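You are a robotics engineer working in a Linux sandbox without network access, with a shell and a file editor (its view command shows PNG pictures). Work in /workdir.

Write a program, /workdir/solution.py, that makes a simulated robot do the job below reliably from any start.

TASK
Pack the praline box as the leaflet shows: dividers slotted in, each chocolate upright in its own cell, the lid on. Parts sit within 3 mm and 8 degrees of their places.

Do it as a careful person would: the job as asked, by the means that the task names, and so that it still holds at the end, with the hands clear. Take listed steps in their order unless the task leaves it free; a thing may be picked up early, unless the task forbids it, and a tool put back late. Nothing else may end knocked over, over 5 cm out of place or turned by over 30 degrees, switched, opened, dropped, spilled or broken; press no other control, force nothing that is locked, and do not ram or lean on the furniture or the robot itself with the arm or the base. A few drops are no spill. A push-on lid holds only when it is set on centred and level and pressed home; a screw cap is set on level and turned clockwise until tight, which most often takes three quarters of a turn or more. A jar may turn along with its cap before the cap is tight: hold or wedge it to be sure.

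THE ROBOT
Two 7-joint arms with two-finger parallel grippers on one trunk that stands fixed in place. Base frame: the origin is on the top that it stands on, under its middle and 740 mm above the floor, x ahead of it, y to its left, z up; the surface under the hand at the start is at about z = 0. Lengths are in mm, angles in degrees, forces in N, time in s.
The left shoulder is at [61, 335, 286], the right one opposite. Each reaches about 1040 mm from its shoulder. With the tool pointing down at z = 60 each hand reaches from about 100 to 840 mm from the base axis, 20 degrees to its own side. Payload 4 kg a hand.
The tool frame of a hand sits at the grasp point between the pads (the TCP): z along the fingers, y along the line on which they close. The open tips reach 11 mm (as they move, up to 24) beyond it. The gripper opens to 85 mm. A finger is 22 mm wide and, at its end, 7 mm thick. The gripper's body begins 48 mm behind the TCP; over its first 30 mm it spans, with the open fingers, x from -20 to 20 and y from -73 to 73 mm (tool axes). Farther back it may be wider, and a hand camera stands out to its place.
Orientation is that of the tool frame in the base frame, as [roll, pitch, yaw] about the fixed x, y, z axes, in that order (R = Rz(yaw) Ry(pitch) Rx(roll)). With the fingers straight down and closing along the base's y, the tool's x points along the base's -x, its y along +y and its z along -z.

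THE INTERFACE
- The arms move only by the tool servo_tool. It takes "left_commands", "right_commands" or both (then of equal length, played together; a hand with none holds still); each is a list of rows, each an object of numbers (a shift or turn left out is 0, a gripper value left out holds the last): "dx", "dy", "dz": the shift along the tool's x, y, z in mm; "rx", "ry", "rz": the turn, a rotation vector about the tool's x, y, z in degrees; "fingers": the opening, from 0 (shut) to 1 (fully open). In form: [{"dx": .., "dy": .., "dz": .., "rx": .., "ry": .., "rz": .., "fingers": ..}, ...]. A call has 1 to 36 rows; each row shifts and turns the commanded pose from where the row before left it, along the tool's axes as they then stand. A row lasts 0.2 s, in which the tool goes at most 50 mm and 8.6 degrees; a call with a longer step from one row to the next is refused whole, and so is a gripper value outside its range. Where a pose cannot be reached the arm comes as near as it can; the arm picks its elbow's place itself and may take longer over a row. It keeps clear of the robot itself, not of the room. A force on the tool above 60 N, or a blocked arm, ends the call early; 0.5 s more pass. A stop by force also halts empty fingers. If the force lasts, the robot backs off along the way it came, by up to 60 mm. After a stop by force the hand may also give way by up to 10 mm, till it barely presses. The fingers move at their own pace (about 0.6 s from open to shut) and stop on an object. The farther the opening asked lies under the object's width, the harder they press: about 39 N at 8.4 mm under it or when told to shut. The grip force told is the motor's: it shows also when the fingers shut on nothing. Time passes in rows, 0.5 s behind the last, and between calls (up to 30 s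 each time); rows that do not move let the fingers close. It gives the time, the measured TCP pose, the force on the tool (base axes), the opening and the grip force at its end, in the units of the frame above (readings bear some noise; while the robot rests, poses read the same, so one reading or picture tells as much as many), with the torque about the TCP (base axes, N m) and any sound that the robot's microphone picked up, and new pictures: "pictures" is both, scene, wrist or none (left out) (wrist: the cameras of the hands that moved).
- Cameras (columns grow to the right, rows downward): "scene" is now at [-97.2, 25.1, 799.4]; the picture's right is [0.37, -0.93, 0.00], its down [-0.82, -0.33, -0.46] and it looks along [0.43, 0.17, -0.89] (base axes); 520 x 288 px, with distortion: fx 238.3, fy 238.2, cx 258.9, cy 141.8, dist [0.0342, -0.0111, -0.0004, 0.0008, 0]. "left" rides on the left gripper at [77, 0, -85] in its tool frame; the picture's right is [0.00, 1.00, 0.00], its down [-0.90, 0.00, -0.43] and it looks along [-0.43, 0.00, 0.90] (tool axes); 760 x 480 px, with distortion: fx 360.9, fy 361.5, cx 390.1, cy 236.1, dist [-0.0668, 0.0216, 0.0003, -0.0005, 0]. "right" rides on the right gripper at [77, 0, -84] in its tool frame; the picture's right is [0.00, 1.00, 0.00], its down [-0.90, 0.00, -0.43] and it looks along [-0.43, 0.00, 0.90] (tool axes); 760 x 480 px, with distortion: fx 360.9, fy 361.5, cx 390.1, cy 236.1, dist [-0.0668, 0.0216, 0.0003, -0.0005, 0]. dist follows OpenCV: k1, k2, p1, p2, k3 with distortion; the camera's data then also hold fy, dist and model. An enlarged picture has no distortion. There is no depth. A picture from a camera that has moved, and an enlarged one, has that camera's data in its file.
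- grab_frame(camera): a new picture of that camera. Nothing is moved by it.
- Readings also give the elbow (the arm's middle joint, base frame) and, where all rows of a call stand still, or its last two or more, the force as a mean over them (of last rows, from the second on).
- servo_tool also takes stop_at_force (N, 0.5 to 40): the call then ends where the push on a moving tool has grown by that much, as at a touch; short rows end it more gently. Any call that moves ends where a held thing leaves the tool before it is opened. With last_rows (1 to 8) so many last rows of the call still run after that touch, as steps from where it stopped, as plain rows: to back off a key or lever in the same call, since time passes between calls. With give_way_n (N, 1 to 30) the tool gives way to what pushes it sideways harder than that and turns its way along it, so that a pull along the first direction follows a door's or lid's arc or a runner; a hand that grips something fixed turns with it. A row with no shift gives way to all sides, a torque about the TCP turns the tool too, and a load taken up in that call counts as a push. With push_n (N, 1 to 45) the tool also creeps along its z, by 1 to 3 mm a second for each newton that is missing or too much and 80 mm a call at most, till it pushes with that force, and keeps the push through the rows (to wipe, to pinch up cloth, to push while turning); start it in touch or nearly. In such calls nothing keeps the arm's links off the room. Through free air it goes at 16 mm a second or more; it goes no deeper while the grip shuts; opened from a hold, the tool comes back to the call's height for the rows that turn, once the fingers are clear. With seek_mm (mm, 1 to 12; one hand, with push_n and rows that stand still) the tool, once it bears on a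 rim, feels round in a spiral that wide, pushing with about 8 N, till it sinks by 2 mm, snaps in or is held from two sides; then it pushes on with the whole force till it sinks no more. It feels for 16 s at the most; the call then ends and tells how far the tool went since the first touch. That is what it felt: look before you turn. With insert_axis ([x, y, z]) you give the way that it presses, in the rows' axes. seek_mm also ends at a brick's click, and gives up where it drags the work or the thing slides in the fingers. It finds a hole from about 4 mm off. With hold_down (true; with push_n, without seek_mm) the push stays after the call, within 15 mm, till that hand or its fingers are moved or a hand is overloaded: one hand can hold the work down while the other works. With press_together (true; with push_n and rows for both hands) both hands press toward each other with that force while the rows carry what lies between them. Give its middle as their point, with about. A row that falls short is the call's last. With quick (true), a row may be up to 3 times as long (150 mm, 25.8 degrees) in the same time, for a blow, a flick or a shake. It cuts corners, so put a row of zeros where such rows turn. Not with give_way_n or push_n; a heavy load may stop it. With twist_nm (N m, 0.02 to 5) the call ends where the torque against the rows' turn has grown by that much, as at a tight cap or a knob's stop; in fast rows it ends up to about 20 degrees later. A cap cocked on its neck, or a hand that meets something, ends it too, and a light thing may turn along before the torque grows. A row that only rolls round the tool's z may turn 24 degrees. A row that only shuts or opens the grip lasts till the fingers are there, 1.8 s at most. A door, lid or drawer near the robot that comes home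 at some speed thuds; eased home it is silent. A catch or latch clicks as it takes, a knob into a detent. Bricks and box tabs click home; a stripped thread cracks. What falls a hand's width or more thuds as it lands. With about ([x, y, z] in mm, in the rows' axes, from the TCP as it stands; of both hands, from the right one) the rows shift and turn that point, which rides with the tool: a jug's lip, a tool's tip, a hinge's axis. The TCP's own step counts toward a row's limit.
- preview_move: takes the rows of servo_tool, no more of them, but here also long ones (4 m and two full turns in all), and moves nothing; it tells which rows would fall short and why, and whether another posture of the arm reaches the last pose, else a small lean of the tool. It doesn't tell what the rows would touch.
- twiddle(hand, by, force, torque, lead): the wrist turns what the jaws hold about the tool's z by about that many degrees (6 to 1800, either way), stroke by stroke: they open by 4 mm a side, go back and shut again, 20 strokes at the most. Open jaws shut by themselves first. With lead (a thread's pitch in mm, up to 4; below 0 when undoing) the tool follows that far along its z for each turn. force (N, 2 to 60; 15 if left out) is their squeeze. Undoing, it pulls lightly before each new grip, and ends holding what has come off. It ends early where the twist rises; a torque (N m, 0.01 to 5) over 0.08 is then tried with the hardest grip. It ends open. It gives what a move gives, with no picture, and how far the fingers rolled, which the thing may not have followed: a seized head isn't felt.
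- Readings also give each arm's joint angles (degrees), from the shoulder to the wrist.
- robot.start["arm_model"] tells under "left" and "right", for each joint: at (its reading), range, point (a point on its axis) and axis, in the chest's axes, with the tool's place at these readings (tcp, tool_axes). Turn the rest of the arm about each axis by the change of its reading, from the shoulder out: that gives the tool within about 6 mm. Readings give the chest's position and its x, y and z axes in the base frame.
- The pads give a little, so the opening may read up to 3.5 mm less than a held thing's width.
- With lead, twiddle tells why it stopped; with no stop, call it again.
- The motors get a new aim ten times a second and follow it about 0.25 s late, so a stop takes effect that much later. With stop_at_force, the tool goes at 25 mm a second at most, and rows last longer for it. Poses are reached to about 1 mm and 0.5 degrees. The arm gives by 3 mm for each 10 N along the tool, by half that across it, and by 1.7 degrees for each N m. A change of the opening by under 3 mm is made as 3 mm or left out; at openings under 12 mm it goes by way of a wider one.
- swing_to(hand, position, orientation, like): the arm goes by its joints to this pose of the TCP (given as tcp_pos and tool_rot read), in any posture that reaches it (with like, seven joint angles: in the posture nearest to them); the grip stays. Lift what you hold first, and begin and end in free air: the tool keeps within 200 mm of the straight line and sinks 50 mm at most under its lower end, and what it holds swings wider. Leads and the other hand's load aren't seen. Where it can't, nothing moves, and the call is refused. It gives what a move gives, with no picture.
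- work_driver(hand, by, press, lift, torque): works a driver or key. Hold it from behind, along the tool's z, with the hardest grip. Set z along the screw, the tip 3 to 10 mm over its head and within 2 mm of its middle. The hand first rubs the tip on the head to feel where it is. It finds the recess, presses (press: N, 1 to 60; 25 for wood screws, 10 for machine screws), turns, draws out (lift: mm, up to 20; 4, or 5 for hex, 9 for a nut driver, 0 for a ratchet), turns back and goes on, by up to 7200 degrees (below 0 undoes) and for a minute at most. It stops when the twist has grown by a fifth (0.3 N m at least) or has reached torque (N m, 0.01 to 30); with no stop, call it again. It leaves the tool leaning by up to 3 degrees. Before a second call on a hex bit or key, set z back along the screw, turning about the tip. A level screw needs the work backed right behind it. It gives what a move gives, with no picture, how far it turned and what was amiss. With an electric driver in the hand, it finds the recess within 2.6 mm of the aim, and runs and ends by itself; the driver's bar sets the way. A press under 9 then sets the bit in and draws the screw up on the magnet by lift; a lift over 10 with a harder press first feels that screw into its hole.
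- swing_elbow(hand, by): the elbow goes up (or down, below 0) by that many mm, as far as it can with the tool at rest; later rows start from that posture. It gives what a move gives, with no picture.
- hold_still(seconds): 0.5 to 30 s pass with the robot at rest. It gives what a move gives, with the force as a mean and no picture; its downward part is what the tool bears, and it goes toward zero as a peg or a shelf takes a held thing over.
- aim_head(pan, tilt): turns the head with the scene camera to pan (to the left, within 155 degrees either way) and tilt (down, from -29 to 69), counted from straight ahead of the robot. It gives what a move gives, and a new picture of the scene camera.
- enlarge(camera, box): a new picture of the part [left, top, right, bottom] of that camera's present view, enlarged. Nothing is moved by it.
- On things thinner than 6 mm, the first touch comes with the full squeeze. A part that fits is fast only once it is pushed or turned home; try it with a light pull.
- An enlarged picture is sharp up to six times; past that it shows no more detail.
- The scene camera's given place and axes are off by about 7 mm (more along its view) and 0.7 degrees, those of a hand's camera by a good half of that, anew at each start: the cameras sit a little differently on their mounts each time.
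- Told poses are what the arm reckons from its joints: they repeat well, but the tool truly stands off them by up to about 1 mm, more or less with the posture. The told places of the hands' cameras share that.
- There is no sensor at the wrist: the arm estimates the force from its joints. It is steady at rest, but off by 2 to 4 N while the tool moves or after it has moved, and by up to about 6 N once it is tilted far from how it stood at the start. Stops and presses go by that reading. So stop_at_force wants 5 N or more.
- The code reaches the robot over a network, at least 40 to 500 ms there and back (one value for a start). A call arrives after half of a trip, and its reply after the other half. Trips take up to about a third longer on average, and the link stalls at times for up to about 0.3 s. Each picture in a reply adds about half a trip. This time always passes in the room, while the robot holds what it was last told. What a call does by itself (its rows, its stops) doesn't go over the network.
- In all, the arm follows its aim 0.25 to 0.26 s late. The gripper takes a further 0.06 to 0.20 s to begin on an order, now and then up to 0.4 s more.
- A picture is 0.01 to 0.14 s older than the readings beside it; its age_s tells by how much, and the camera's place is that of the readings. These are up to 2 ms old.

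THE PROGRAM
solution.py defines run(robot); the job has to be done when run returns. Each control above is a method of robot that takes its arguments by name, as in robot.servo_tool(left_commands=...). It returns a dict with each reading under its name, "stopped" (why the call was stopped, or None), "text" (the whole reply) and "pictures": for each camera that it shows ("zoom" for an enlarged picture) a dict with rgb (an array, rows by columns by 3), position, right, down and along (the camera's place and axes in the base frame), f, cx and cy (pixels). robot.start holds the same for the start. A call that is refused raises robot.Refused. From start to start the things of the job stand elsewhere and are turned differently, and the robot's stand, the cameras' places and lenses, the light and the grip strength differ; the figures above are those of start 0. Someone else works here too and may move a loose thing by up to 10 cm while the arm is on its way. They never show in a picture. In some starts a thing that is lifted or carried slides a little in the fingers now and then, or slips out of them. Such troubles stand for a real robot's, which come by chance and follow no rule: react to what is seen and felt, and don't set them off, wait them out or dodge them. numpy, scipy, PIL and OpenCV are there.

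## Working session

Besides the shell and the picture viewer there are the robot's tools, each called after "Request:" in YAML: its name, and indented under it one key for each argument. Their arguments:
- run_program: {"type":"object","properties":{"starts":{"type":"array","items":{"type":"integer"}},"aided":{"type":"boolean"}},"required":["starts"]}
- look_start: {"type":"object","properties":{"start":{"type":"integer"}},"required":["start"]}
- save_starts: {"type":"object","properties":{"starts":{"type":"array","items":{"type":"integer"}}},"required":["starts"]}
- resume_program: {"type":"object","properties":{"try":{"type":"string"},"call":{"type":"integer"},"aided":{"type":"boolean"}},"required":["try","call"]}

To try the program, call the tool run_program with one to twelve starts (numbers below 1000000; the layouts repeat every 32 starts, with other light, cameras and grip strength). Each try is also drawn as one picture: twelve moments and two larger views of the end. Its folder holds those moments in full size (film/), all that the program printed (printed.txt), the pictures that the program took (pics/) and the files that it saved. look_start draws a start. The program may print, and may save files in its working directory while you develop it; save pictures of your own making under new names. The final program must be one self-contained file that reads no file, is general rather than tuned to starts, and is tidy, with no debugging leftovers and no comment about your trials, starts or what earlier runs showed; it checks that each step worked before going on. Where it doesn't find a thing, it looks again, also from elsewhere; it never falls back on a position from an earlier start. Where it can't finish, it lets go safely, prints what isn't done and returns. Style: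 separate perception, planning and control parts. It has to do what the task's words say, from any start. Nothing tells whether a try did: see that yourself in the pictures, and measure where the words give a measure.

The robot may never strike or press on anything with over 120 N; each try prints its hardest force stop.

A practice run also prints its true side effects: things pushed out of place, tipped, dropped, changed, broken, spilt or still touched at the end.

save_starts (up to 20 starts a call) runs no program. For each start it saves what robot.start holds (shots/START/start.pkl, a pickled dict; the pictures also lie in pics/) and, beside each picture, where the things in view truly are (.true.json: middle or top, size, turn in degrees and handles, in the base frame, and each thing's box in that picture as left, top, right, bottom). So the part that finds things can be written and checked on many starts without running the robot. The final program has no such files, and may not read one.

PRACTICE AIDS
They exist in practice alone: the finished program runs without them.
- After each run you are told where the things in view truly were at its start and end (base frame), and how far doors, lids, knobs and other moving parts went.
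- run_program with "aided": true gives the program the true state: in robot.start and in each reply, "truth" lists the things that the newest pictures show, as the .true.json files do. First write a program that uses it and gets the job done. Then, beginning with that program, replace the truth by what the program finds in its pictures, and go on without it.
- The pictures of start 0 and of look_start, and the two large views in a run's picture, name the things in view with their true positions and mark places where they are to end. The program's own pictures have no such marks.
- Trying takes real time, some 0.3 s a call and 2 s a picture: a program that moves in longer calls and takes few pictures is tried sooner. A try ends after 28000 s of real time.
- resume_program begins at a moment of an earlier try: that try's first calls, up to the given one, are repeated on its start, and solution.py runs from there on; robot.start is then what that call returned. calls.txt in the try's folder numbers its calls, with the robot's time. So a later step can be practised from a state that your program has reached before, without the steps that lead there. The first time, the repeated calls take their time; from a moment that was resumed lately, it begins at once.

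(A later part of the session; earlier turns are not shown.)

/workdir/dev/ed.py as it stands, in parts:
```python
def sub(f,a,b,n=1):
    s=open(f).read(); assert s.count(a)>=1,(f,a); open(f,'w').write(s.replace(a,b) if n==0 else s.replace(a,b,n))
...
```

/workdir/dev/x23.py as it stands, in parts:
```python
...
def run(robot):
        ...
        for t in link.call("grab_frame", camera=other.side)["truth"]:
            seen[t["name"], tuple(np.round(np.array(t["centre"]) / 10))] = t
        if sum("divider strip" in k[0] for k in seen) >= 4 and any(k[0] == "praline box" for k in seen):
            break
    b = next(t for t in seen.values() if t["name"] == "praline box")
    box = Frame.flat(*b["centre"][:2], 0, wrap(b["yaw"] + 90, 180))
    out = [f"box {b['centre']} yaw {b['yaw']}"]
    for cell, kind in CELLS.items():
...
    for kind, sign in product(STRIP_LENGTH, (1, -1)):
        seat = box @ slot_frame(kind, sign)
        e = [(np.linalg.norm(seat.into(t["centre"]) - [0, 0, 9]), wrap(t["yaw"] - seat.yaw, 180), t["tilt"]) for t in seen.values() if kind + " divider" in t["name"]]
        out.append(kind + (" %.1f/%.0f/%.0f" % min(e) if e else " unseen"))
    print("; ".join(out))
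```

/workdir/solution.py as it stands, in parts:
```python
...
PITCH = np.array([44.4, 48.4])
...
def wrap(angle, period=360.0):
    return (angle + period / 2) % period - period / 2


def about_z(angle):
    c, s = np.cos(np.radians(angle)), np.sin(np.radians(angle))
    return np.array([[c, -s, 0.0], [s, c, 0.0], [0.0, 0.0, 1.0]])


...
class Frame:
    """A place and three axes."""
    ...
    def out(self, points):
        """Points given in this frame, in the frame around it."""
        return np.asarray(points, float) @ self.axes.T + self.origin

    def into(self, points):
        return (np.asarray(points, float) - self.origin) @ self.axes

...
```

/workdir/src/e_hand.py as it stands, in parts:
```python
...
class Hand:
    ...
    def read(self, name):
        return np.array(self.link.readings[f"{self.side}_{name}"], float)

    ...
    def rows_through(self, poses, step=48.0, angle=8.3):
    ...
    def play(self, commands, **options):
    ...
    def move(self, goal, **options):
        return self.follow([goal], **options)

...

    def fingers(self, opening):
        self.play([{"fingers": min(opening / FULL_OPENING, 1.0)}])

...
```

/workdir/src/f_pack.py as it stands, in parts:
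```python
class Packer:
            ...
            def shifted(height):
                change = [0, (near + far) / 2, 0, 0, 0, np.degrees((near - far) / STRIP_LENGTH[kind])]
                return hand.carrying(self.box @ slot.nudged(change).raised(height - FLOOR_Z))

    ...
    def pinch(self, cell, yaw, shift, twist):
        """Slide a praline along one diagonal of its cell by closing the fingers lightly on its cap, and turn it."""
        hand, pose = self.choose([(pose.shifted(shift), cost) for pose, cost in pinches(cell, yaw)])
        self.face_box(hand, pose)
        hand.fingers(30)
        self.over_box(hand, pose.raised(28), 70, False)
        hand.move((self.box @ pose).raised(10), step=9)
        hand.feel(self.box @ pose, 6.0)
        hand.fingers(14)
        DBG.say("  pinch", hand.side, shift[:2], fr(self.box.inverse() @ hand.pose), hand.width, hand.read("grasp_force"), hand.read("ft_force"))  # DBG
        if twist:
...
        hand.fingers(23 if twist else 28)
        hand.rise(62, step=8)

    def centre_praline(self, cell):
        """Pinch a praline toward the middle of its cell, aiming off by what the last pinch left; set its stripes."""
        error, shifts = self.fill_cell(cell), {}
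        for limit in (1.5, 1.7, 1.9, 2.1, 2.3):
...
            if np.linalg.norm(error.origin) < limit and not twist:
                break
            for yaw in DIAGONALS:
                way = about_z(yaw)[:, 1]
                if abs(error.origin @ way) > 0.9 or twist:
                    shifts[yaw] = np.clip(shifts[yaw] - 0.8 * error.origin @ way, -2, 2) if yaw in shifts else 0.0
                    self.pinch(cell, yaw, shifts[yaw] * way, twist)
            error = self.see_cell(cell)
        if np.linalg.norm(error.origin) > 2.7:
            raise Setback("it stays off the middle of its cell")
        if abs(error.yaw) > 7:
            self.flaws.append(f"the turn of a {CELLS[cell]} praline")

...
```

Request:
run_program:
  starts: [160,169,182,163,166,170]
  aided: true

```text
start 160: the program ran to its end; ended at 326 s after 176 calls; force stops 0; side effects: none; picture: runs/054_start160/film.png
truly, at the start (base frame, mm): short divider strip middle [251.0, 539.0, 22.0], turned -93.0 degrees; short divider strip middle [284.0, 537.0, 22.0], turned -93.0 degrees; ribboned lid middle [387.0, 532.0, 38.0], turned -93.0 degrees; cherry bonbon middle [219.0, -45.0, 16.0], turned -83.0 degrees; pistachio praline middle [237.0, -203.0, 16.0], turned -43.0 degrees; white truffle middle [228.0, -124.0, 16.0], turned -3.0 degrees; hazelnut praline middle [308.0, -115.0, 16.0], turned 37.0 degrees; foil bonbon middle [317.0, -194.0, 16.0], turned 77.0 degrees; hazelnut praline middle [298.0, -35.0, 16.0], turned 117.0 degrees; white truffle middle [159.0, -132.0, 16.0], turned 157.0 degrees; pistachio praline middle [168.0, -212.0, 16.0], turned -163.0 degrees; cherry bonbon middle [149.0, -53.0, 16.0], turned -123.0 degrees; divider board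 middle [318.0, 535.0, 10.0], turned -93.0 degrees; praline leaflet middle [584.0, 141.0, 133.0], turned -87.0 degrees; praline tray middle [248.0, -122.0, 6.0], turned -83.0 degrees; praline box middle [325.0, 185.0, 34.0], turned -90.0 degrees
truly, at the end (base frame, mm): short divider strip middle [251.0, 539.0, 22.0], turned -93.0 degrees; short divider strip middle [284.0, 537.0, 22.0], turned -93.0 degrees; ribboned lid middle [387.0, 532.0, 38.0], turned -93.0 degrees; cherry bonbon middle [219.0, -45.0, 16.0], turned -83.0 degrees; pistachio praline middle [237.0, -203.0, 16.0], turned -43.0 degrees; white truffle middle [370.0, 234.0, 34.0], turned -86.0 degrees; hazelnut praline middle [308.0, -115.0, 16.0], turned 37.0 degrees; foil bonbon middle [317.0, -194.0, 16.0], turned 77.0 degrees; hazelnut praline middle [298.0, -35.0, 16.0], turned 117.0 degrees; white truffle middle [280.0, 137.0, 34.0], turned 87.0 degrees; pistachio praline middle [168.0, -212.0, 16.0], turned -163.0 degrees; cherry bonbon middle [149.0, -53.0, 16.0], turned -123.0 degrees; praline box middle [326.0, 184.0, 34.0], turned -90.0 degrees; packing jig middle [325.0, 185.0, 13.0], turned -90.0 degrees; praline leaflet middle [584.0, 141.0, 133.0], turned -87.0 degrees; praline tray middle [248.0, -122.0, 6.0], turned -83.0 degrees
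[]

start 169: the program ran to its end; ended at 469 s after 267 calls; force stops 0; side effects: none; picture: runs/054_start169/film.png
truly, at the start (base frame, mm): long divider strip middle [206.0, 61.0, 22.0], turned -84.0 degrees; long divider strip middle [238.0, 65.0, 22.0], turned -84.0 degrees; short divider strip middle [271.0, 68.0, 22.0], turned -84.0 degrees; short divider strip middle [304.0, 72.0, 22.0], turned -84.0 degrees; ribboned lid middle [406.0, 83.0, 38.0], turned -84.0 degrees; cherry bonbon middle [240.0, -475.0, 16.0], turned -83.0 degrees; pistachio praline middle [260.0, -634.0, 16.0], turned -43.0 degrees; white truffle middle [250.0, -555.0, 16.0], turned -3.0 degrees; hazelnut praline middle [329.0, -544.0, 16.0], turned 37.0 degrees; foil bonbon middle [340.0, -624.0, 16.0], turned 77.0 degrees; hazelnut praline middle [319.0, -465.0, 16.0], turned 117.0 degrees; white truffle middle [180.0, -564.0, 16.0], turned 157.0 degrees; pistachio praline middle [191.0, -643.0, 16.0], turned -163.0 degrees; cherry bonbon middle [170.0, -484.0, 16.0], turned -123.0 degrees; praline leaflet middle [622.0, -214.0, 133.0], turned -88.0 degrees; praline tray middle [270.0, -552.0, 6.0], turned -83.0 degrees
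truly, at the end (base frame, mm): long divider strip middle [206.0, 61.0, 22.0], turned -84.0 degrees; long divider strip middle [238.0, 65.0, 22.0], turned -84.0 degrees; short divider strip middle [271.0, 68.0, 22.0], turned -84.0 degrees; short divider strip middle [304.0, 72.0, 22.0], turned -84.0 degrees; ribboned lid middle [406.0, 83.0, 38.0], turned -84.0 degrees; cherry bonbon middle [240.0, -475.0, 16.0], turned -83.0 degrees; pistachio praline middle [260.0, -634.0, 16.0], turned -43.0 degrees; white truffle middle [371.0, -166.0, 34.0], turned 91.0 degrees; hazelnut praline middle [329.0, -544.0, 16.0], turned 37.0 degrees; foil bonbon middle [340.0, -624.0, 16.0], turned 77.0 degrees; hazelnut praline middle [319.0, -465.0, 16.0], turned 117.0 degrees; white truffle middle [281.0, -263.0, 34.0], turned -89.0 degrees; pistachio praline middle [191.0, -643.0, 16.0], turned -163.0 degrees; cherry bonbon middle [170.0, -484.0, 16.0], turned -123.0 degrees; praline box middle [325.0, -215.0, 34.0], turned -90.0 degrees; packing jig middle [325.0, -215.0, 13.0], turned -90.0 degrees
[]

start 182: the program ran to its end; ended at 465 s after 273 calls; force stops 0; side effects: none; picture: runs/054_start182/film.png
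truly, at the start (base frame, mm): long divider strip middle [195.0, 281.0, 22.0], turned -84.0 degrees; long divider strip middle [227.0, 285.0, 22.0], turned -84.0 degrees; short divider strip middle [260.0, 288.0, 22.0], turned -84.0 degrees; short divider strip middle [293.0, 292.0, 22.0], turned -84.0 degrees; ribboned lid middle [395.0, 304.0, 38.0], turned -84.0 degrees; cherry bonbon middle [309.0, -230.0, 16.0], turned -96.0 degrees; pistachio praline middle [293.0, -389.0, 16.0], turned -56.0 degrees; white truffle middle [301.0, -309.0, 16.0], turned -16.0 degrees; hazelnut praline middle [380.0, -317.0, 16.0], turned 24.0 degrees; foil bonbon middle [372.0, -397.0, 16.0], turned 64.0 degrees; hazelnut praline middle [389.0, -238.0, 16.0], turned 104.0 degrees; white truffle middle [231.0, -302.0, 16.0], turned 144.0 degrees; pistachio praline middle [223.0, -381.0, 16.0], turned -176.0 degrees; cherry bonbon middle [240.0, -222.0, 16.0], turned -136.0 degrees; praline leaflet middle [610.0, -59.0, 133.0], turned -92.0 degrees; praline tray middle [321.0, -311.0, 6.0], turned -96.0 degrees
truly, at the end (base frame, mm): long divider strip middle [195.0, 281.0, 22.0], turned -84.0 degrees; long divider strip middle [227.0, 285.0, 22.0], turned -84.0 degrees; short divider strip middle [260.0, 288.0, 22.0], turned -84.0 degrees; short divider strip middle [293.0, 292.0, 22.0], turned -84.0 degrees; ribboned lid middle [395.0, 304.0, 38.0], turned -84.0 degrees; cherry bonbon middle [309.0, -230.0, 16.0], turned -96.0 degrees; pistachio praline middle [293.0, -389.0, 16.0], turned -56.0 degrees; white truffle middle [370.0, 33.0, 34.0], turned 91.0 degrees; hazelnut praline middle [380.0, -317.0, 16.0], turned 24.0 degrees; foil bonbon middle [372.0, -397.0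, 16.0], turned 64.0 degrees; hazelnut praline middle [389.0, -238.0, 16.0], turned 104.0 degrees; white truffle middle [280.0, -62.0, 34.0], turned -90.0 degrees; pistachio praline middle [223.0, -381.0, 16.0], turned -176.0 degrees; cherry bonbon middle [240.0, -222.0, 16.0], turned -136.0 degrees; praline box middle [326.0, -15.0, 34.0], turned -90.0 degrees; packing jig middle [325.0, -15.0, 13.0], turned -90.0 degrees
[]

start 163: the program ran to its end; ended at 338 s after 191 calls; force stops 0; side effects: none; picture: runs/054_start163/film.png
truly, at the start (base frame, mm): ribboned lid middle [283.0, 559.0, 38.0], turned -109.0 degrees; cherry bonbon middle [200.0, -31.0, 16.0], turned -87.0 degrees; pistachio praline middle [210.0, -191.0, 16.0], turned -47.0 degrees; white truffle middle [205.0, -111.0, 16.0], turned -7.0 degrees; hazelnut praline middle [285.0, -106.0, 16.0], turned 33.0 degrees; foil bonbon middle [289.0, -186.0, 16.0], turned 73.0 degrees; hazelnut praline middle [280.0, -26.0, 16.0], turned 113.0 degrees; white truffle middle [135.0, -115.0, 16.0], turned 153.0 degrees; pistachio praline middle [140.0, -195.0, 16.0], turned -167.0 degrees; cherry bonbon middle [130.0, -35.0, 16.0], turned -127.0 degrees; praline leaflet middle [529.0, 225.0, 133.0], turned -86.0 degrees; praline tray middle [225.0, -109.0, 6.0], turned -87.0 degrees; praline box middle [275.0, 235.0, 34.0], turned -90.0 degrees; packing jig middle [275.0, 235.0, 13.0], turned -90.0 degrees; divider board middle [217.0, 581.0, 10.0], turned -109.0 degrees
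truly, at the end (base frame, mm): ribboned lid middle [283.0, 559.0, 38.0], turned -109.0 degrees; cherry bonbon middle [200.0, -31.0, 16.0], turned -87.0 degrees; pistachio praline middle [210.0, -191.0, 16.0], turned -47.0 degrees; white truffle middle [321.0, 283.0, 34.0], turned -93.0 degrees; hazelnut praline middle [285.0, -106.0, 16.0], turned 33.0 degrees; foil bonbon middle [289.0, -186.0, 16.0], turned 73.0 degrees; hazelnut praline middle [280.0, -26.0, 16.0], turned 113.0 degrees; white truffle middle [231.0, 187.0, 34.0], turned 87.0 degrees; pistachio praline middle [140.0, -195.0, 16.0], turned -167.0 degrees; cherry bonbon middle [130.0, -35.0, 16.0], turned -127.0 degrees; praline box middle [275.0, 234.0, 34.0], turned -90.0 degrees; packing jig middle [275.0, 235.0, 13.0], turned -90.0 degrees; praline tray middle [225.0, -109.0, 6.0], turned -87.0 degrees; praline leaflet middle [529.0, 225.0, 133.0], turned -86.0 degrees; divider board middle [217.0, 581.0, 10.0], turned -109.0 degrees
[]

start 166: the program ran to its end; ended at 335 s after 219 calls; force stops 0; side effects: none; picture: runs/054_start166/film.png
truly, at the start (base frame, mm): long divider strip middle [128.0, 108.0, 22.0], turned -94.0 degrees; long divider strip middle [161.0, 105.0, 22.0], turned -94.0 degrees; short divider strip middle [193.0, 103.0, 22.0], turned -94.0 degrees; short divider strip middle [226.0, 101.0, 22.0], turned -94.0 degrees; ribboned lid middle [329.0, 93.0, 38.0], turned -94.0 degrees; cherry bonbon middle [316.0, -477.0, 16.0], turned -114.0 degrees; white truffle middle [283.0, -550.0, 16.0], turned -34.0 degrees; hazelnut praline middle [356.0, -583.0, 16.0], turned 6.0 degrees; foil bonbon middle [323.0, -656.0, 16.0], turned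 46.0 degrees; hazelnut praline middle [389.0, -510.0, 16.0], turned 86.0 degrees; cherry bonbon middle [252.0, -448.0, 16.0], turned -154.0 degrees; praline tray middle [301.0, -558.0, 6.0], turned -114.0 degrees; praline box middle [325.0, -215.0, 34.0], turned -90.0 degrees; praline leaflet middle [615.0, -209.0, 133.0], turned -91.0 degrees; packing jig middle [325.0, -215.0, 13.0], turned -90.0 degrees; divider board middle [260.0, 98.0, 10.0], turned -94.0 degrees
truly, at the end (base frame, mm): long divider strip middle [128.0, 108.0, 22.0], turned -94.0 degrees; long divider strip middle [161.0, 105.0, 22.0], turned -94.0 degrees; short divider strip middle [193.0, 103.0, 22.0], turned -94.0 degrees; short divider strip middle [226.0, 101.0, 22.0], turned -94.0 degrees; ribboned lid middle [329.0, 93.0, 38.0], turned -94.0 degrees; cherry bonbon middle [316.0, -477.0, 16.0], turned -114.0 degrees; pistachio praline middle [250.0, -623.0, 16.0], turned -74.0 degrees; white truffle middle [369.0, -168.0, 34.0], turned 86.0 degrees; hazelnut praline middle [356.0, -583.0, 16.0], turned 6.0 degrees; foil bonbon middle [323.0, -656.0, 16.0], turned 46.0 degrees; hazelnut praline middle [389.0, -510.0, 16.0], turned 86.0 degrees; white truffle middle [279.0, -262.0, 34.0], turned -90.0 degrees; pistachio praline middle [186.0, -594.0, 16.0], turned 166.0 degrees; cherry bonbon middle [252.0, -448.0, 16.0], turned -154.0 degrees; praline box middle [325.0, -215.0, 34.0], turned -90.0 degrees; packing jig middle [325.0, -215.0, 13.0], turned -90.0 degrees
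[]

start 170: the program ran to its end; ended at 388 s after 227 calls; force stops 0; side effects: none; picture: runs/054_start170/film.png
truly, at the start (base frame, mm): long divider strip middle [163.0, 325.0, 22.0], turned -102.0 degrees; long divider strip middle [196.0, 319.0, 22.0], turned -102.0 degrees; short divider strip middle [228.0, 312.0, 22.0], turned -102.0 degrees; short divider strip middle [260.0, 306.0, 22.0], turned -102.0 degrees; ribboned lid middle [361.0, 285.0, 38.0], turned -102.0 degrees; cherry bonbon middle [279.0, -285.0, 16.0], turned -82.0 degrees; pistachio praline middle [303.0, -443.0, 16.0], turned -42.0 degrees; white truffle middle [291.0, -364.0, 16.0], turned -2.0 degrees; hazelnut praline middle [370.0, -352.0, 16.0], turned 38.0 degrees; foil bonbon middle [382.0, -432.0, 16.0], turned 78.0 degrees; hazelnut praline middle [358.0, -273.0, 16.0], turned 118.0 degrees; white truffle middle [222.0, -375.0, 16.0], turned 158.0 degrees; pistachio praline middle [233.0, -454.0, 16.0], turned -162.0 degrees; cherry bonbon middle [210.0, -295.0, 16.0], turned -122.0 degrees; praline leaflet middle [603.0, -101.0, 133.0], turned -92.0 degrees; praline tray middle [311.0, -361.0, 6.0], turned -82.0 degrees
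truly, at the end (base frame, mm): long divider strip middle [163.0, 325.0, 22.0], turned -102.0 degrees; long divider strip middle [196.0, 319.0, 22.0], turned -102.0 degrees; short divider strip middle [228.0, 312.0, 22.0], turned -102.0 degrees; short divider strip middle [260.0, 306.0, 22.0], turned -102.0 degrees; ribboned lid middle [361.0, 285.0, 38.0], turned -102.0 degrees; cherry bonbon middle [279.0, -285.0, 16.0], turned -82.0 degrees; pistachio praline middle [303.0, -443.0, 16.0], turned -42.0 degrees; white truffle middle [370.0, 34.0, 34.0], turned 91.0 degrees; hazelnut praline middle [370.0, -352.0, 16.0], turned 38.0 degrees; foil bonbon middle [382.0, -432.0, 16.0], turned 78.0 degrees; hazelnut praline middle [358.0, -273.0, 16.0], turned 118.0 degrees; white truffle middle [280.0, -62.0, 34.0], turned 91.0 degrees; pistachio praline middle [233.0, -454.0, 16.0], turned -162.0 degrees; cherry bonbon middle [210.0, -295.0, 16.0], turned -122.0 degrees; praline box middle [325.0, -14.0, 34.0], turned -90.0 degrees; packing jig middle [325.0, -15.0, 13.0], turned -90.0 degrees
[]
```

```bash
cd /workdir && for d in $(ls -d runs/* | tail -6); do echo == $d; grep -E 'CELL|FORCE|SETBACK|plan|SHORT|NOT' $d/log.txt | cut -c1-150; done
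```

```text
== runs/054_start160
[25 58] plan white right 0.39 [0.   0.   7.96] 87.86 -5.0 0.0
[42 97] CELL white [1. 1.] [0.14 0.8 ] 4.44 1.0 white right 0.0 14.0 TRUE [-0.4  0.6  0. ] t0 y4
[44 99] CELL white [1. 1.] [0.18 0.78] 4.36 1.0 white right 0.0 14.0 TRUE [-0.4  0.6  0. ] t0 y4
[62 139] plan white left 0.34 [0.   0.   7.96] 67.84 -5.0 30.0
[79 174] CELL white [-1. -1.] [2.03 0.67] 34.3 1.0 white left 60.0 14.0 TRUE [2.4 0.4 0. ] t0 y34
[81 176] CELL white [-1. -1.] [2.09 0.65] 34.5 0.98 white left 60.0 14.0 TRUE [2.4 0.4 0. ] t0 y34
[90 190] SHORT left [2.61 0.44] stopped in row 2 (left hand): the held thing left the tool; the commanded pose is now the measured one [ 38.2  24.8  -
[107 216] CELL white [-1. -1.] [ 1.02 -0.19] 21.9 1.0 white left -150.0 14.0 TRUE [ 0.4 -0.6  0. ] t0 y22
[136 263] CELL white [-1. -1.] [ 0.48 -0.21] 9.27 0.92 white left -150.0 14.0 TRUE [ 0.4 -0.6  0. ] t0 y9
[163 305] CELL white [-1. -1.] [ 1.63 -1.36] -1.73 1.0 white left -150.0 14.0 TRUE [ 1.4 -0.6  0. ] t0 y-2
[176 325] CELL white [-1. -1.] [-0.66  1.19] -3.28 0.88 white left -150.0 14.0 TRUE [-1.6  1.4  0. ] t0 y-3
== runs/054_start163
[36 80] plan white left 0.41 [0.   0.   7.96] 84.38 -5.0 0.0
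[50 114] CELL white [1. 1.] [2.14 3.55] -4.03 1.0 white left 90.0 14.0 TRUE [1.6 3.6 0. ] t0 y-4
[52 115] CELL white [1. 1.] [2.16 3.55] -4.1 1.0 white left 90.0 14.0 TRUE [1.6 3.6 0. ] t0 y-4
[74 148] CELL white [1. 1.] [1.12 0.03] -2.84 1.0 white left 90.0 14.0 TRUE [0.6 0.6 0. ] t0 y-3
[74 148] plan white left 0.48 [0.   0.   9.85] 64.02 -15.0 30.0
[88 178] CELL white [-1. -1.] [ 0.62 -2.32] 34.03 0.96 white left -150.0 14.0 TRUE [ 0.4 -2.6  0. ] t0 y34
[91 182] CELL white [-1. -1.] [ 0.61 -2.29] 33.99 0.94 white left -150.0 14.0 TRUE [ 0.4 -2.6  0. ] t0 y34
[120 238] SHORT right [2.7  0.26] stopped in row 2 (right hand): the held thing left the tool; the commanded pose is now the measured one [ 89.2  48.6
[137 261] CELL white [-1. -1.] [1.65 0.93] 20.55 1.0 white right 90.0 14.0 TRUE [1.4 1.4 0. ] t0 y20
[165 300] CELL white [-1. -1.] [0.17 0.27] 13.65 0.94 white right 90.0 14.0 TRUE [0.4 0.4 0. ] t0 y13
[187 333] SHORT right [3.63 0.37] stopped in row 2 (right hand): the held thing left the tool; the commanded pose is now the measured one [75.4 45.7  
[191 338] CELL white [-1. -1.] [0.24 0.75] -2.43 0.92 white right 90.0 14.0 TRUE [0.4 1.4 0. ] t0 y-3
== runs/054_start166
[22 47] plan white right 0.34 [0.   0.   7.96] -123.21 -5.0 0.0
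[38 76] CELL white [1. 1.] [ 0.04 -1.29] -4.19 1.0 white right 90.0 14.0 TRUE [-0.4 -0.4  0. ] t0 y-4
[41 79] CELL white [1. 1.] [ 0.03 -1.29] -4.25 1.0 white right 90.0 14.0 TRUE [-0.4 -0.4  0. ] t0 y-4
[41 79] plan white right 0.48 [0.   0.   9.85] -142.82 -15.0 -30.0
[57 106] CELL white [-1. -1.] [-2.57  5.01] -33.75 0.77 white right 120.0 14.0 TRUE [-2.6  5.4  0. ] t0 y-33
[59 107] CELL white [-1. -1.] [-2.66  4.99] -33.75 0.77 white right 120.0 14.0 TRUE [-2.6  5.4  0. ] t0 y-33
[105 176] CELL white [-1. -1.] [-0.17 -0.93] -20.76 0.9 white left -150.0 14.0 TRUE [-0.6 -0.6  0. ] t0 y-20
[135 219] CELL white [-1. -1.] [ 0.59 -1.06] -17.13 0.98 white left -150.0 14.0 TRUE [ 0.4 -0.6  0. ] t0 y-16
[163 260] CELL white [-1. -1.] [-0.    0.33] -8.12 0.94 white left -150.0 14.0 TRUE [-0.6  0.4  0. ] t0 y-8
[191 298] CELL white [-1. -1.] [ 0.12 -0.37] 5.95 0.96 white left -150.0 14.0 TRUE [0.4 0.4 0. ] t0 y6
[219 335] CELL white [-1. -1.] [-1.    1.14] 0.32 0.85 white left -150.0 14.0 TRUE [-1.6  1.4  0. ] t0 y0
== runs/054_start169
[34 67] plan white right 0.34 [0.   0.   7.96] -92.62 -5.0 0.0
[40 82] SHORT right [32.19  6.72] None [-175.4  -57.2  -88.9  123.1  -56.2   75.4   69.4] [-50.48  24.27   0.   125.41  -0.02  35.32  -0.12]
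[55 112] CELL white [1. 1.] [ 0.98 -1.  ] -4.91 1.0 white right 90.0 14.0 TRUE [ 1.6 -0.4  0. ] t0 y-4
[58 116] CELL white [1. 1.] [ 1.14 -0.94] -4.74 1.0 white right 90.0 14.0 TRUE [ 1.6 -0.4  0. ] t0 y-4
[87 161] CELL white [1. 1.] [0.49 1.12] 4.99 1.0 white right 90.0 14.0 TRUE [0.6 1.6 0. ] t0 y5
[115 203] CELL white [1. 1.] [0.92 0.1 ] -0.05 1.0 white right 90.0 14.0 TRUE [0.6 0.6 0. ] t0 y0
[120 213] plan white right 0.48 [0.   0.   9.85] -112.57 -15.0 30.0
[134 245] CELL white [-1. -1.] [-1.47  3.19] 27.84 0.81 white right 120.0 14.0 TRUE [-1.6  3.4  0. ] t0 y27
[137 250] CELL white [-1. -1.] [-1.56  3.2 ] 27.8 0.83 white right 120.0 14.0 TRUE [-1.6  3.4  0. ] t0 y27
[181 327] CELL white [-1. -1.] [ 0.7  -1.47] 17.87 0.88 white left -150.0 14.0 TRUE [ 0.4 -1.6  0. ] t0 y18
[211 376] CELL white [-1. -1.] [-0.36  1.  ] 12.31 0.83 white left -150.0 14.0 TRUE [0.4 1.4 0. ] t0 y12
[239 423] CELL white [-1. -1.] [ 0.46 -1.19] 5.33 0.85 white left -150.0 14.0 TRUE [ 0.4 -0.6  0. ] t0 y6
[267 468] CELL white [-1. -1.] [-0.32  0.05] 0.57 0.85 white left -150.0 14.0 TRUE [0.4 0.4 0. ] t0 y1
== runs/054_start170
[27 56] plan white right 0.52 [0.   0.   9.85] 89.1 -15.0 180.0
[43 89] CELL white [1. 1.] [-0.01  3.65] 5.16 1.0 white right 0.0 14.0 TRUE [-0.4  3.6  0. ] t0 y5
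[46 92] CELL white [1. 1.] [-0.06  3.63] 5.06 0.92 white right 0.0 14.0 TRUE [-0.4  3.6  0. ] t0 y5
[75 133] CELL white [1. 1.] [0.23 0.21] 0.62 1.0 white right 0.0 14.0 TRUE [0.6 0.6 0. ] t0 y1
[94 170] plan white left 0.42 [0.   0.   8.91] 68.22 -10.0 -30.0
[109 199] CELL white [-1. -1.] [-1.01 -3.82] -25.04 0.73 white left 0.0 14.0 TRUE [-0.6 -3.6  0. ] t0 y-25
[111 201] CELL white [-1. -1.] [-1.01 -3.76] -25.09 0.71 white left 0.0 14.0 TRUE [-0.6 -3.6  0. ] t0 y-25
[120 213] SHORT left [2.74 0.31] stopped in row 2 (left hand): the held thing left the tool; the commanded pose is now the measured one [ 73.7  38.1  
[132 230] SHORT left [2.5  0.56] stopped in row 2 (left hand): the held thing left the tool; the commanded pose is now the measured one [ 60.3  37.   
[136 237] CELL white [-1. -1.] [ 0.75 -1.31] -18.33 0.96 white left 180.0 14.0 TRUE [ 0.4 -1.6  0. ] t0 y-18
[153 276] SHORT right [60.16  1.11] None [ 175.3  -54.9   92.4  108.3   56.8   77.5 -142.3] [ 53.29  25.19   0.   106.62   0.    48.2  -95.31]
[170 305] CELL white [-1. -1.] [0.35 0.25] -14.02 0.92 white right 120.0 14.0 TRUE [0.4 0.4 0. ] t0 y-13
[199 348] CELL white [-1. -1.] [-1.7   0.78] 5.44 0.81 white right 120.0 14.0 TRUE [-1.6  1.4  0. ] t0 y5
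[227 388] CELL white [-1. -1.] [-0.87  1.14] 0.87 0.85 white right 120.0 14.0 TRUE [-0.6  0.4  0. ] t0 y1
== runs/054_start182
[64 134] plan white left 0.28 [0. 0. 7.] -107.28 0.0 0.0
[79 159] CELL white [1. 1.] [ 1.12 -0.75] -4.78 1.0 white left 0.0 14.0 TRUE [ 0.6 -0.4  0. ] t0 y-5
[81 161] CELL white [1. 1.] [ 1.07 -0.73] -5.05 1.0 white left 0.0 14.0 TRUE [ 0.6 -0.4  0. ] t0 y-5
[109 199] CELL white [1. 1.] [ 1.35 -1.45] 5.23 1.0 white left 0.0 14.0 TRUE [ 0.6 -1.4  0. ] t0 y5
[136 234] CELL white [1. 1.] [0.24 0.2 ] 1.09 1.0 white left 0.0 14.0 TRUE [-0.4 -0.4  0. ] t0 y1
[153 274] plan white left 0.39 [0. 0. 7.] -126.03 0.0 -30.0
[169 305] CELL white [-1. -1.] [0.13 0.17] -35.34 1.0 white left 0.0 14.0 TRUE [-0.6 -0.6  0. ] t0 y-35
[171 306] CELL white [-1. -1.] [0.09 0.17] -35.34 0.98 white left 0.0 14.0 TRUE [-0.6 -0.6  0. ] t0 y-35
[194 336] SHORT left [4.38 0.35] stopped in row 2 (left hand): the held thing left the tool; the commanded pose is now the measured one [ 58.   37.1  
[198 341] CELL white [-1. -1.] [ 1.05 -2.39] -18.4 1.0 white left 30.0 14.0 TRUE [ 0.4 -2.6  0. ] t0 y-18
[245 423] CELL white [-1. -1.] [0.94 0.4 ] -16.04 0.94 white right 120.0 14.0 TRUE [0.4 0.4 0. ] t0 y-16
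[273 465] CELL white [-1. -1.] [-1.17  1.37] 0.29 0.81 white right 120.0 14.0 TRUE [-1.6  1.4  0. ] t0 y0
```

```bash
cd /workdir && python3 - <<'E'
exec(open('dev/ed.py').read())
f='src/f_pack.py'
sub(f,'''            hand.move(Frame(hand.aim.tips, about_z(twist)) @ Frame(-hand.aim.tips) @ hand.aim)
''','''            hand.twist(twist)
''')
sub(f,'np.clip(-0.75 * error.yaw, -12, 12) if abs(error.yaw) > 3 + limit','np.clip(-0.55 * error.yaw, -12, 12) if abs(error.yaw) > 3.7 + limit')
sub('src/e_hand.py','''    def fingers(self, opening):
''','''    def twist(self, angle):
        """Turn about the vertical through the fingertips, till what they touch slides out from between them."""
        goal = Frame(self.aim.tips, about_z(angle)) @ self.aim.shifted(-self.aim.tips)
        reply = self.play([row for row, _ in self.rows_through([goal])])
        self.aim = self.pose if reply["stopped"] else goal

    def fingers(self, opening):
''')
sub('dev/x23.py','''        e = [(box.into(t["centre"]) - [*(PITCH * cell), 34], t["tilt"]) for t in seen.values() if kind in t["name"]]
        e, tilt = min(e, key=lambda p: np.linalg.norm(p[0]))
        out.append(f"{kind[:3]} {np.linalg.norm(e):.1f}/{tilt:.0f}")''','''        e = [(box.into(t["centre"]) - [*(PITCH * cell), 34], t["tilt"], wrap(t["yaw"] - b["yaw"], 180)) for t in seen.values() if kind in t["name"]]
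        e, tilt, yaw = min(e, key=lambda p: np.linalg.norm(p[0]))
        out.append(f"{kind[:3]} {np.linalg.norm(e):.1f}/{tilt:.0f}" + (f"/turn {yaw:.0f}" if kind == "white" else ""))''')
E
python3 build.py final && cp solution.py dev/final_v2.py && md5sum solution.py && diff dev/final_v1.py solution.py
```

```text
2101 lines
82153b3216f084e735eec14f79bba72e  solution.py
51c51
< # The leaflet's plan: cells counted away from the robot and to its left.
---
> # The leaflet's plan: cells counted away from the robot and to its left; stripes run along the short strips.
53a54
> STRIPED = "white"
58a60
> PRALINE_TURN = 30     # between the directions from which a praline is taken
142a145,149
> def turns(frames, step=180):
>     """The frames, turned by every multiple of the step."""
>     return [frame.nudged([0, 0, 0, 0, 0, yaw]) for frame in frames for yaw in range(0, 360, step)]
> 
> 
581a589,599
> def along_stripes(view, truffle):
>     """A truffle's frame, turned the short way till its x runs along the stripes on its cap."""
>     x, y = np.meshgrid(*[np.arange(-10, 10.1, 0.25)] * 2, indexing="ij")
>     radius = np.hypot(x, y)
>     cap = truffle.out(np.stack([x, y, np.interp(radius, *np.array(DOME[::-1]).T)], -1))
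>     grey = np.log(view.sample(view.project(cap))[0].mean(axis=2) + 8)
>     rise_x, rise_y = np.gradient(cv2.GaussianBlur(cv2.morphologyEx(grey, cv2.MORPH_BLACKHAT, disc(13)), (0, 0), 2))
>     doubled = -np.sum((rise_x + 1j * rise_y)[radius < 6.5] ** 2)
>     return truffle.nudged([0, 0, 0, 0, 0, np.angle(doubled, deg=True) / 2])
> 
> 
586c604,605
<     return fit_frame(snap_praline(view, guess, kind, radius), match, (2.5, 2.0), (0, 1))
---
>     praline, support = fit_frame(snap_praline(view, guess, kind, radius), match, (2.5, 2.0), (0, 1))
>     return along_stripes(view, praline) if kind == STRIPED else praline, support
647a667
>     praline = min(turns([praline], PRALINE_TURN), key=lambda turned: turned.gap(guess)[1])
1077,1078c1097,1099
< def praline_grips():
<     return [(tool_pose([0, 0, PRALINE_GRIP + corner_drop(lean)], 0, lean), 0.02 * abs(lean)) for lean in LEANS]
---
> def praline_grips(yaws=(0,)):
>     return [(tool_pose([0, 0, PRALINE_GRIP + corner_drop(lean)], yaw, lean), 0.02 * abs(lean))
>             for yaw in yaws for lean in LEANS]
1126,1130d1146
< def turns(frames, step=180):
<     """The frames, turned by every multiple of the step."""
<     return [frame.nudged([0, 0, 0, 0, 0, yaw]) for frame in frames for yaw in range(0, 360, step)]
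< 
< 
1425a1442,1447
>     def twist(self, angle):
>         """Turn about the vertical through the fingertips, till what they touch slides out from between them."""
>         goal = Frame(self.aim.tips, about_z(angle)) @ self.aim.shifted(-self.aim.tips)
>         reply = self.play([row for row, _ in self.rows_through([goal])])
>         self.aim = self.pose if reply["stopped"] else goal
> 
1516a1539
>         self.flaws = []
1658c1681,1682
<     def plan(self, kind, parts, grips, goals):
---
>     def plan(self, kind, grips, goals):
>         """The cheapest transfer of a part of this kind; stripes come to lie askew only where nothing else will do."""
1660,1662c1684,1690
<             return min(self.obstacles(kind, part).cost(pose, JAWS[kind]), 3.0) if kind in PROFILES else 0.0
< 
<         transfer = plan_transfer(self.models, self.side_costs(), parts, grips, goals, self.box, hindrance)
---
>             if kind not in PROFILES:
>                 return 0.0
>             return min(self.obstacles(kind, part).cost(pose, JAWS[kind]), 3.0) + 0.04 * (kind == STRIPED) * askew[part]
> 
>         askew = {part: abs(wrap(part.yaw - seen.yaw, 180)) for seen in self.locate(kind)
>                  for part in turns([seen], PRALINE_TURN if kind in PROFILES else 180)}
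>         transfer = plan_transfer(self.models, self.side_costs(), list(askew), grips, goals, self.box, hindrance)
1699c1727
<             transfer = self.plan(kind, turns(self.locate(kind), 30 if kind in PROFILES else 180), grips, goals)
---
>             transfer = self.plan(kind, grips, goals)
1899c1927
<         """How far the cell's praline stands off the cell's middle, in the box's frame."""
---
>         """The frame of the cell's praline in the cell's own."""
1905d1932
<             offset = self.box.into(praline.origin) - middle.origin
1907c1934
<                 return offset
---
>                 return (self.box @ middle).inverse() @ praline
1918c1945,1948
<         hand, goal = self.take(CELLS[cell], praline_grips(), cell_goals(cell))
---
>         if CELLS[cell] == STRIPED:
>             hand, goal = self.take(STRIPED, praline_grips(DIAGONALS), turns([cell_frame(cell)]))
>         else:
>             hand, goal = self.take(CELLS[cell], praline_grips(), cell_goals(cell))
1926,1927c1956,1957
<     def pinch(self, cell, yaw, shift):
<         """Slide a praline along one diagonal of its cell by closing the fingers lightly on its cap."""
---
>     def pinch(self, cell, yaw, shift, twist):
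>         """Slide a praline along one diagonal of its cell by closing the fingers lightly on its cap, and turn it."""
1935c1965,1967
<         hand.fingers(28)
---
>         if twist:
>             hand.twist(twist)
>         hand.fingers(23 if twist else 28)
1939,1940c1971,1972
<         """Pinch a praline toward the middle of its cell, aiming off by what the last pinch left."""
<         offset, shifts = self.fill_cell(cell), {}
---
>         """Pinch a praline toward the middle of its cell, aiming off by what the last pinch left; set its stripes."""
>         error, shifts = self.fill_cell(cell), {}
1942,1943c1974,1976
<             if np.linalg.norm(offset) < limit:
<                 return
---
>             twist = np.clip(-0.55 * error.yaw, -12, 12) if abs(error.yaw) > 3.7 + limit else 0.0
>             if np.linalg.norm(error.origin) < limit and not twist:
>                 break
1946,1950c1979,1983
<                 if abs(offset @ way) > 0.9:
<                     shifts[yaw] = np.clip(shifts[yaw] - 0.8 * offset @ way, -2, 2) if yaw in shifts else 0.0
<                     self.pinch(cell, yaw, shifts[yaw] * way)
<             offset = self.see_cell(cell)
<         if np.linalg.norm(offset) > 2.7:
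---
>                 if abs(error.origin @ way) > 0.9 or twist:
>                     shifts[yaw] = np.clip(shifts[yaw] - 0.8 * error.origin @ way, -2, 2) if yaw in shifts else 0.0
>                     self.pinch(cell, yaw, shifts[yaw] * way, twist)
>             error = self.see_cell(cell)
>         if np.linalg.norm(error.origin) > 2.7:
1951a1985,1986
>         if abs(error.yaw) > 7:
>             self.flaws.append(f"the turn of a {CELLS[cell]} praline")
2056,2058c2091,2093
<         if len(centred) < len(CELLS):
<             return [f"a {kind} praline" for cell, kind in CELLS.items() if cell not in centred] + ["the lid"]
<         return [] if self.attempt("lid", self.put_on_lid) else ["the lid"]
---
>         missing = [f"a {kind} praline" for cell, kind in CELLS.items() if cell not in centred]
>         closed = not missing and self.attempt("lid", self.put_on_lid)
>         return self.flaws + missing + ([] if closed else ["the lid"])
```

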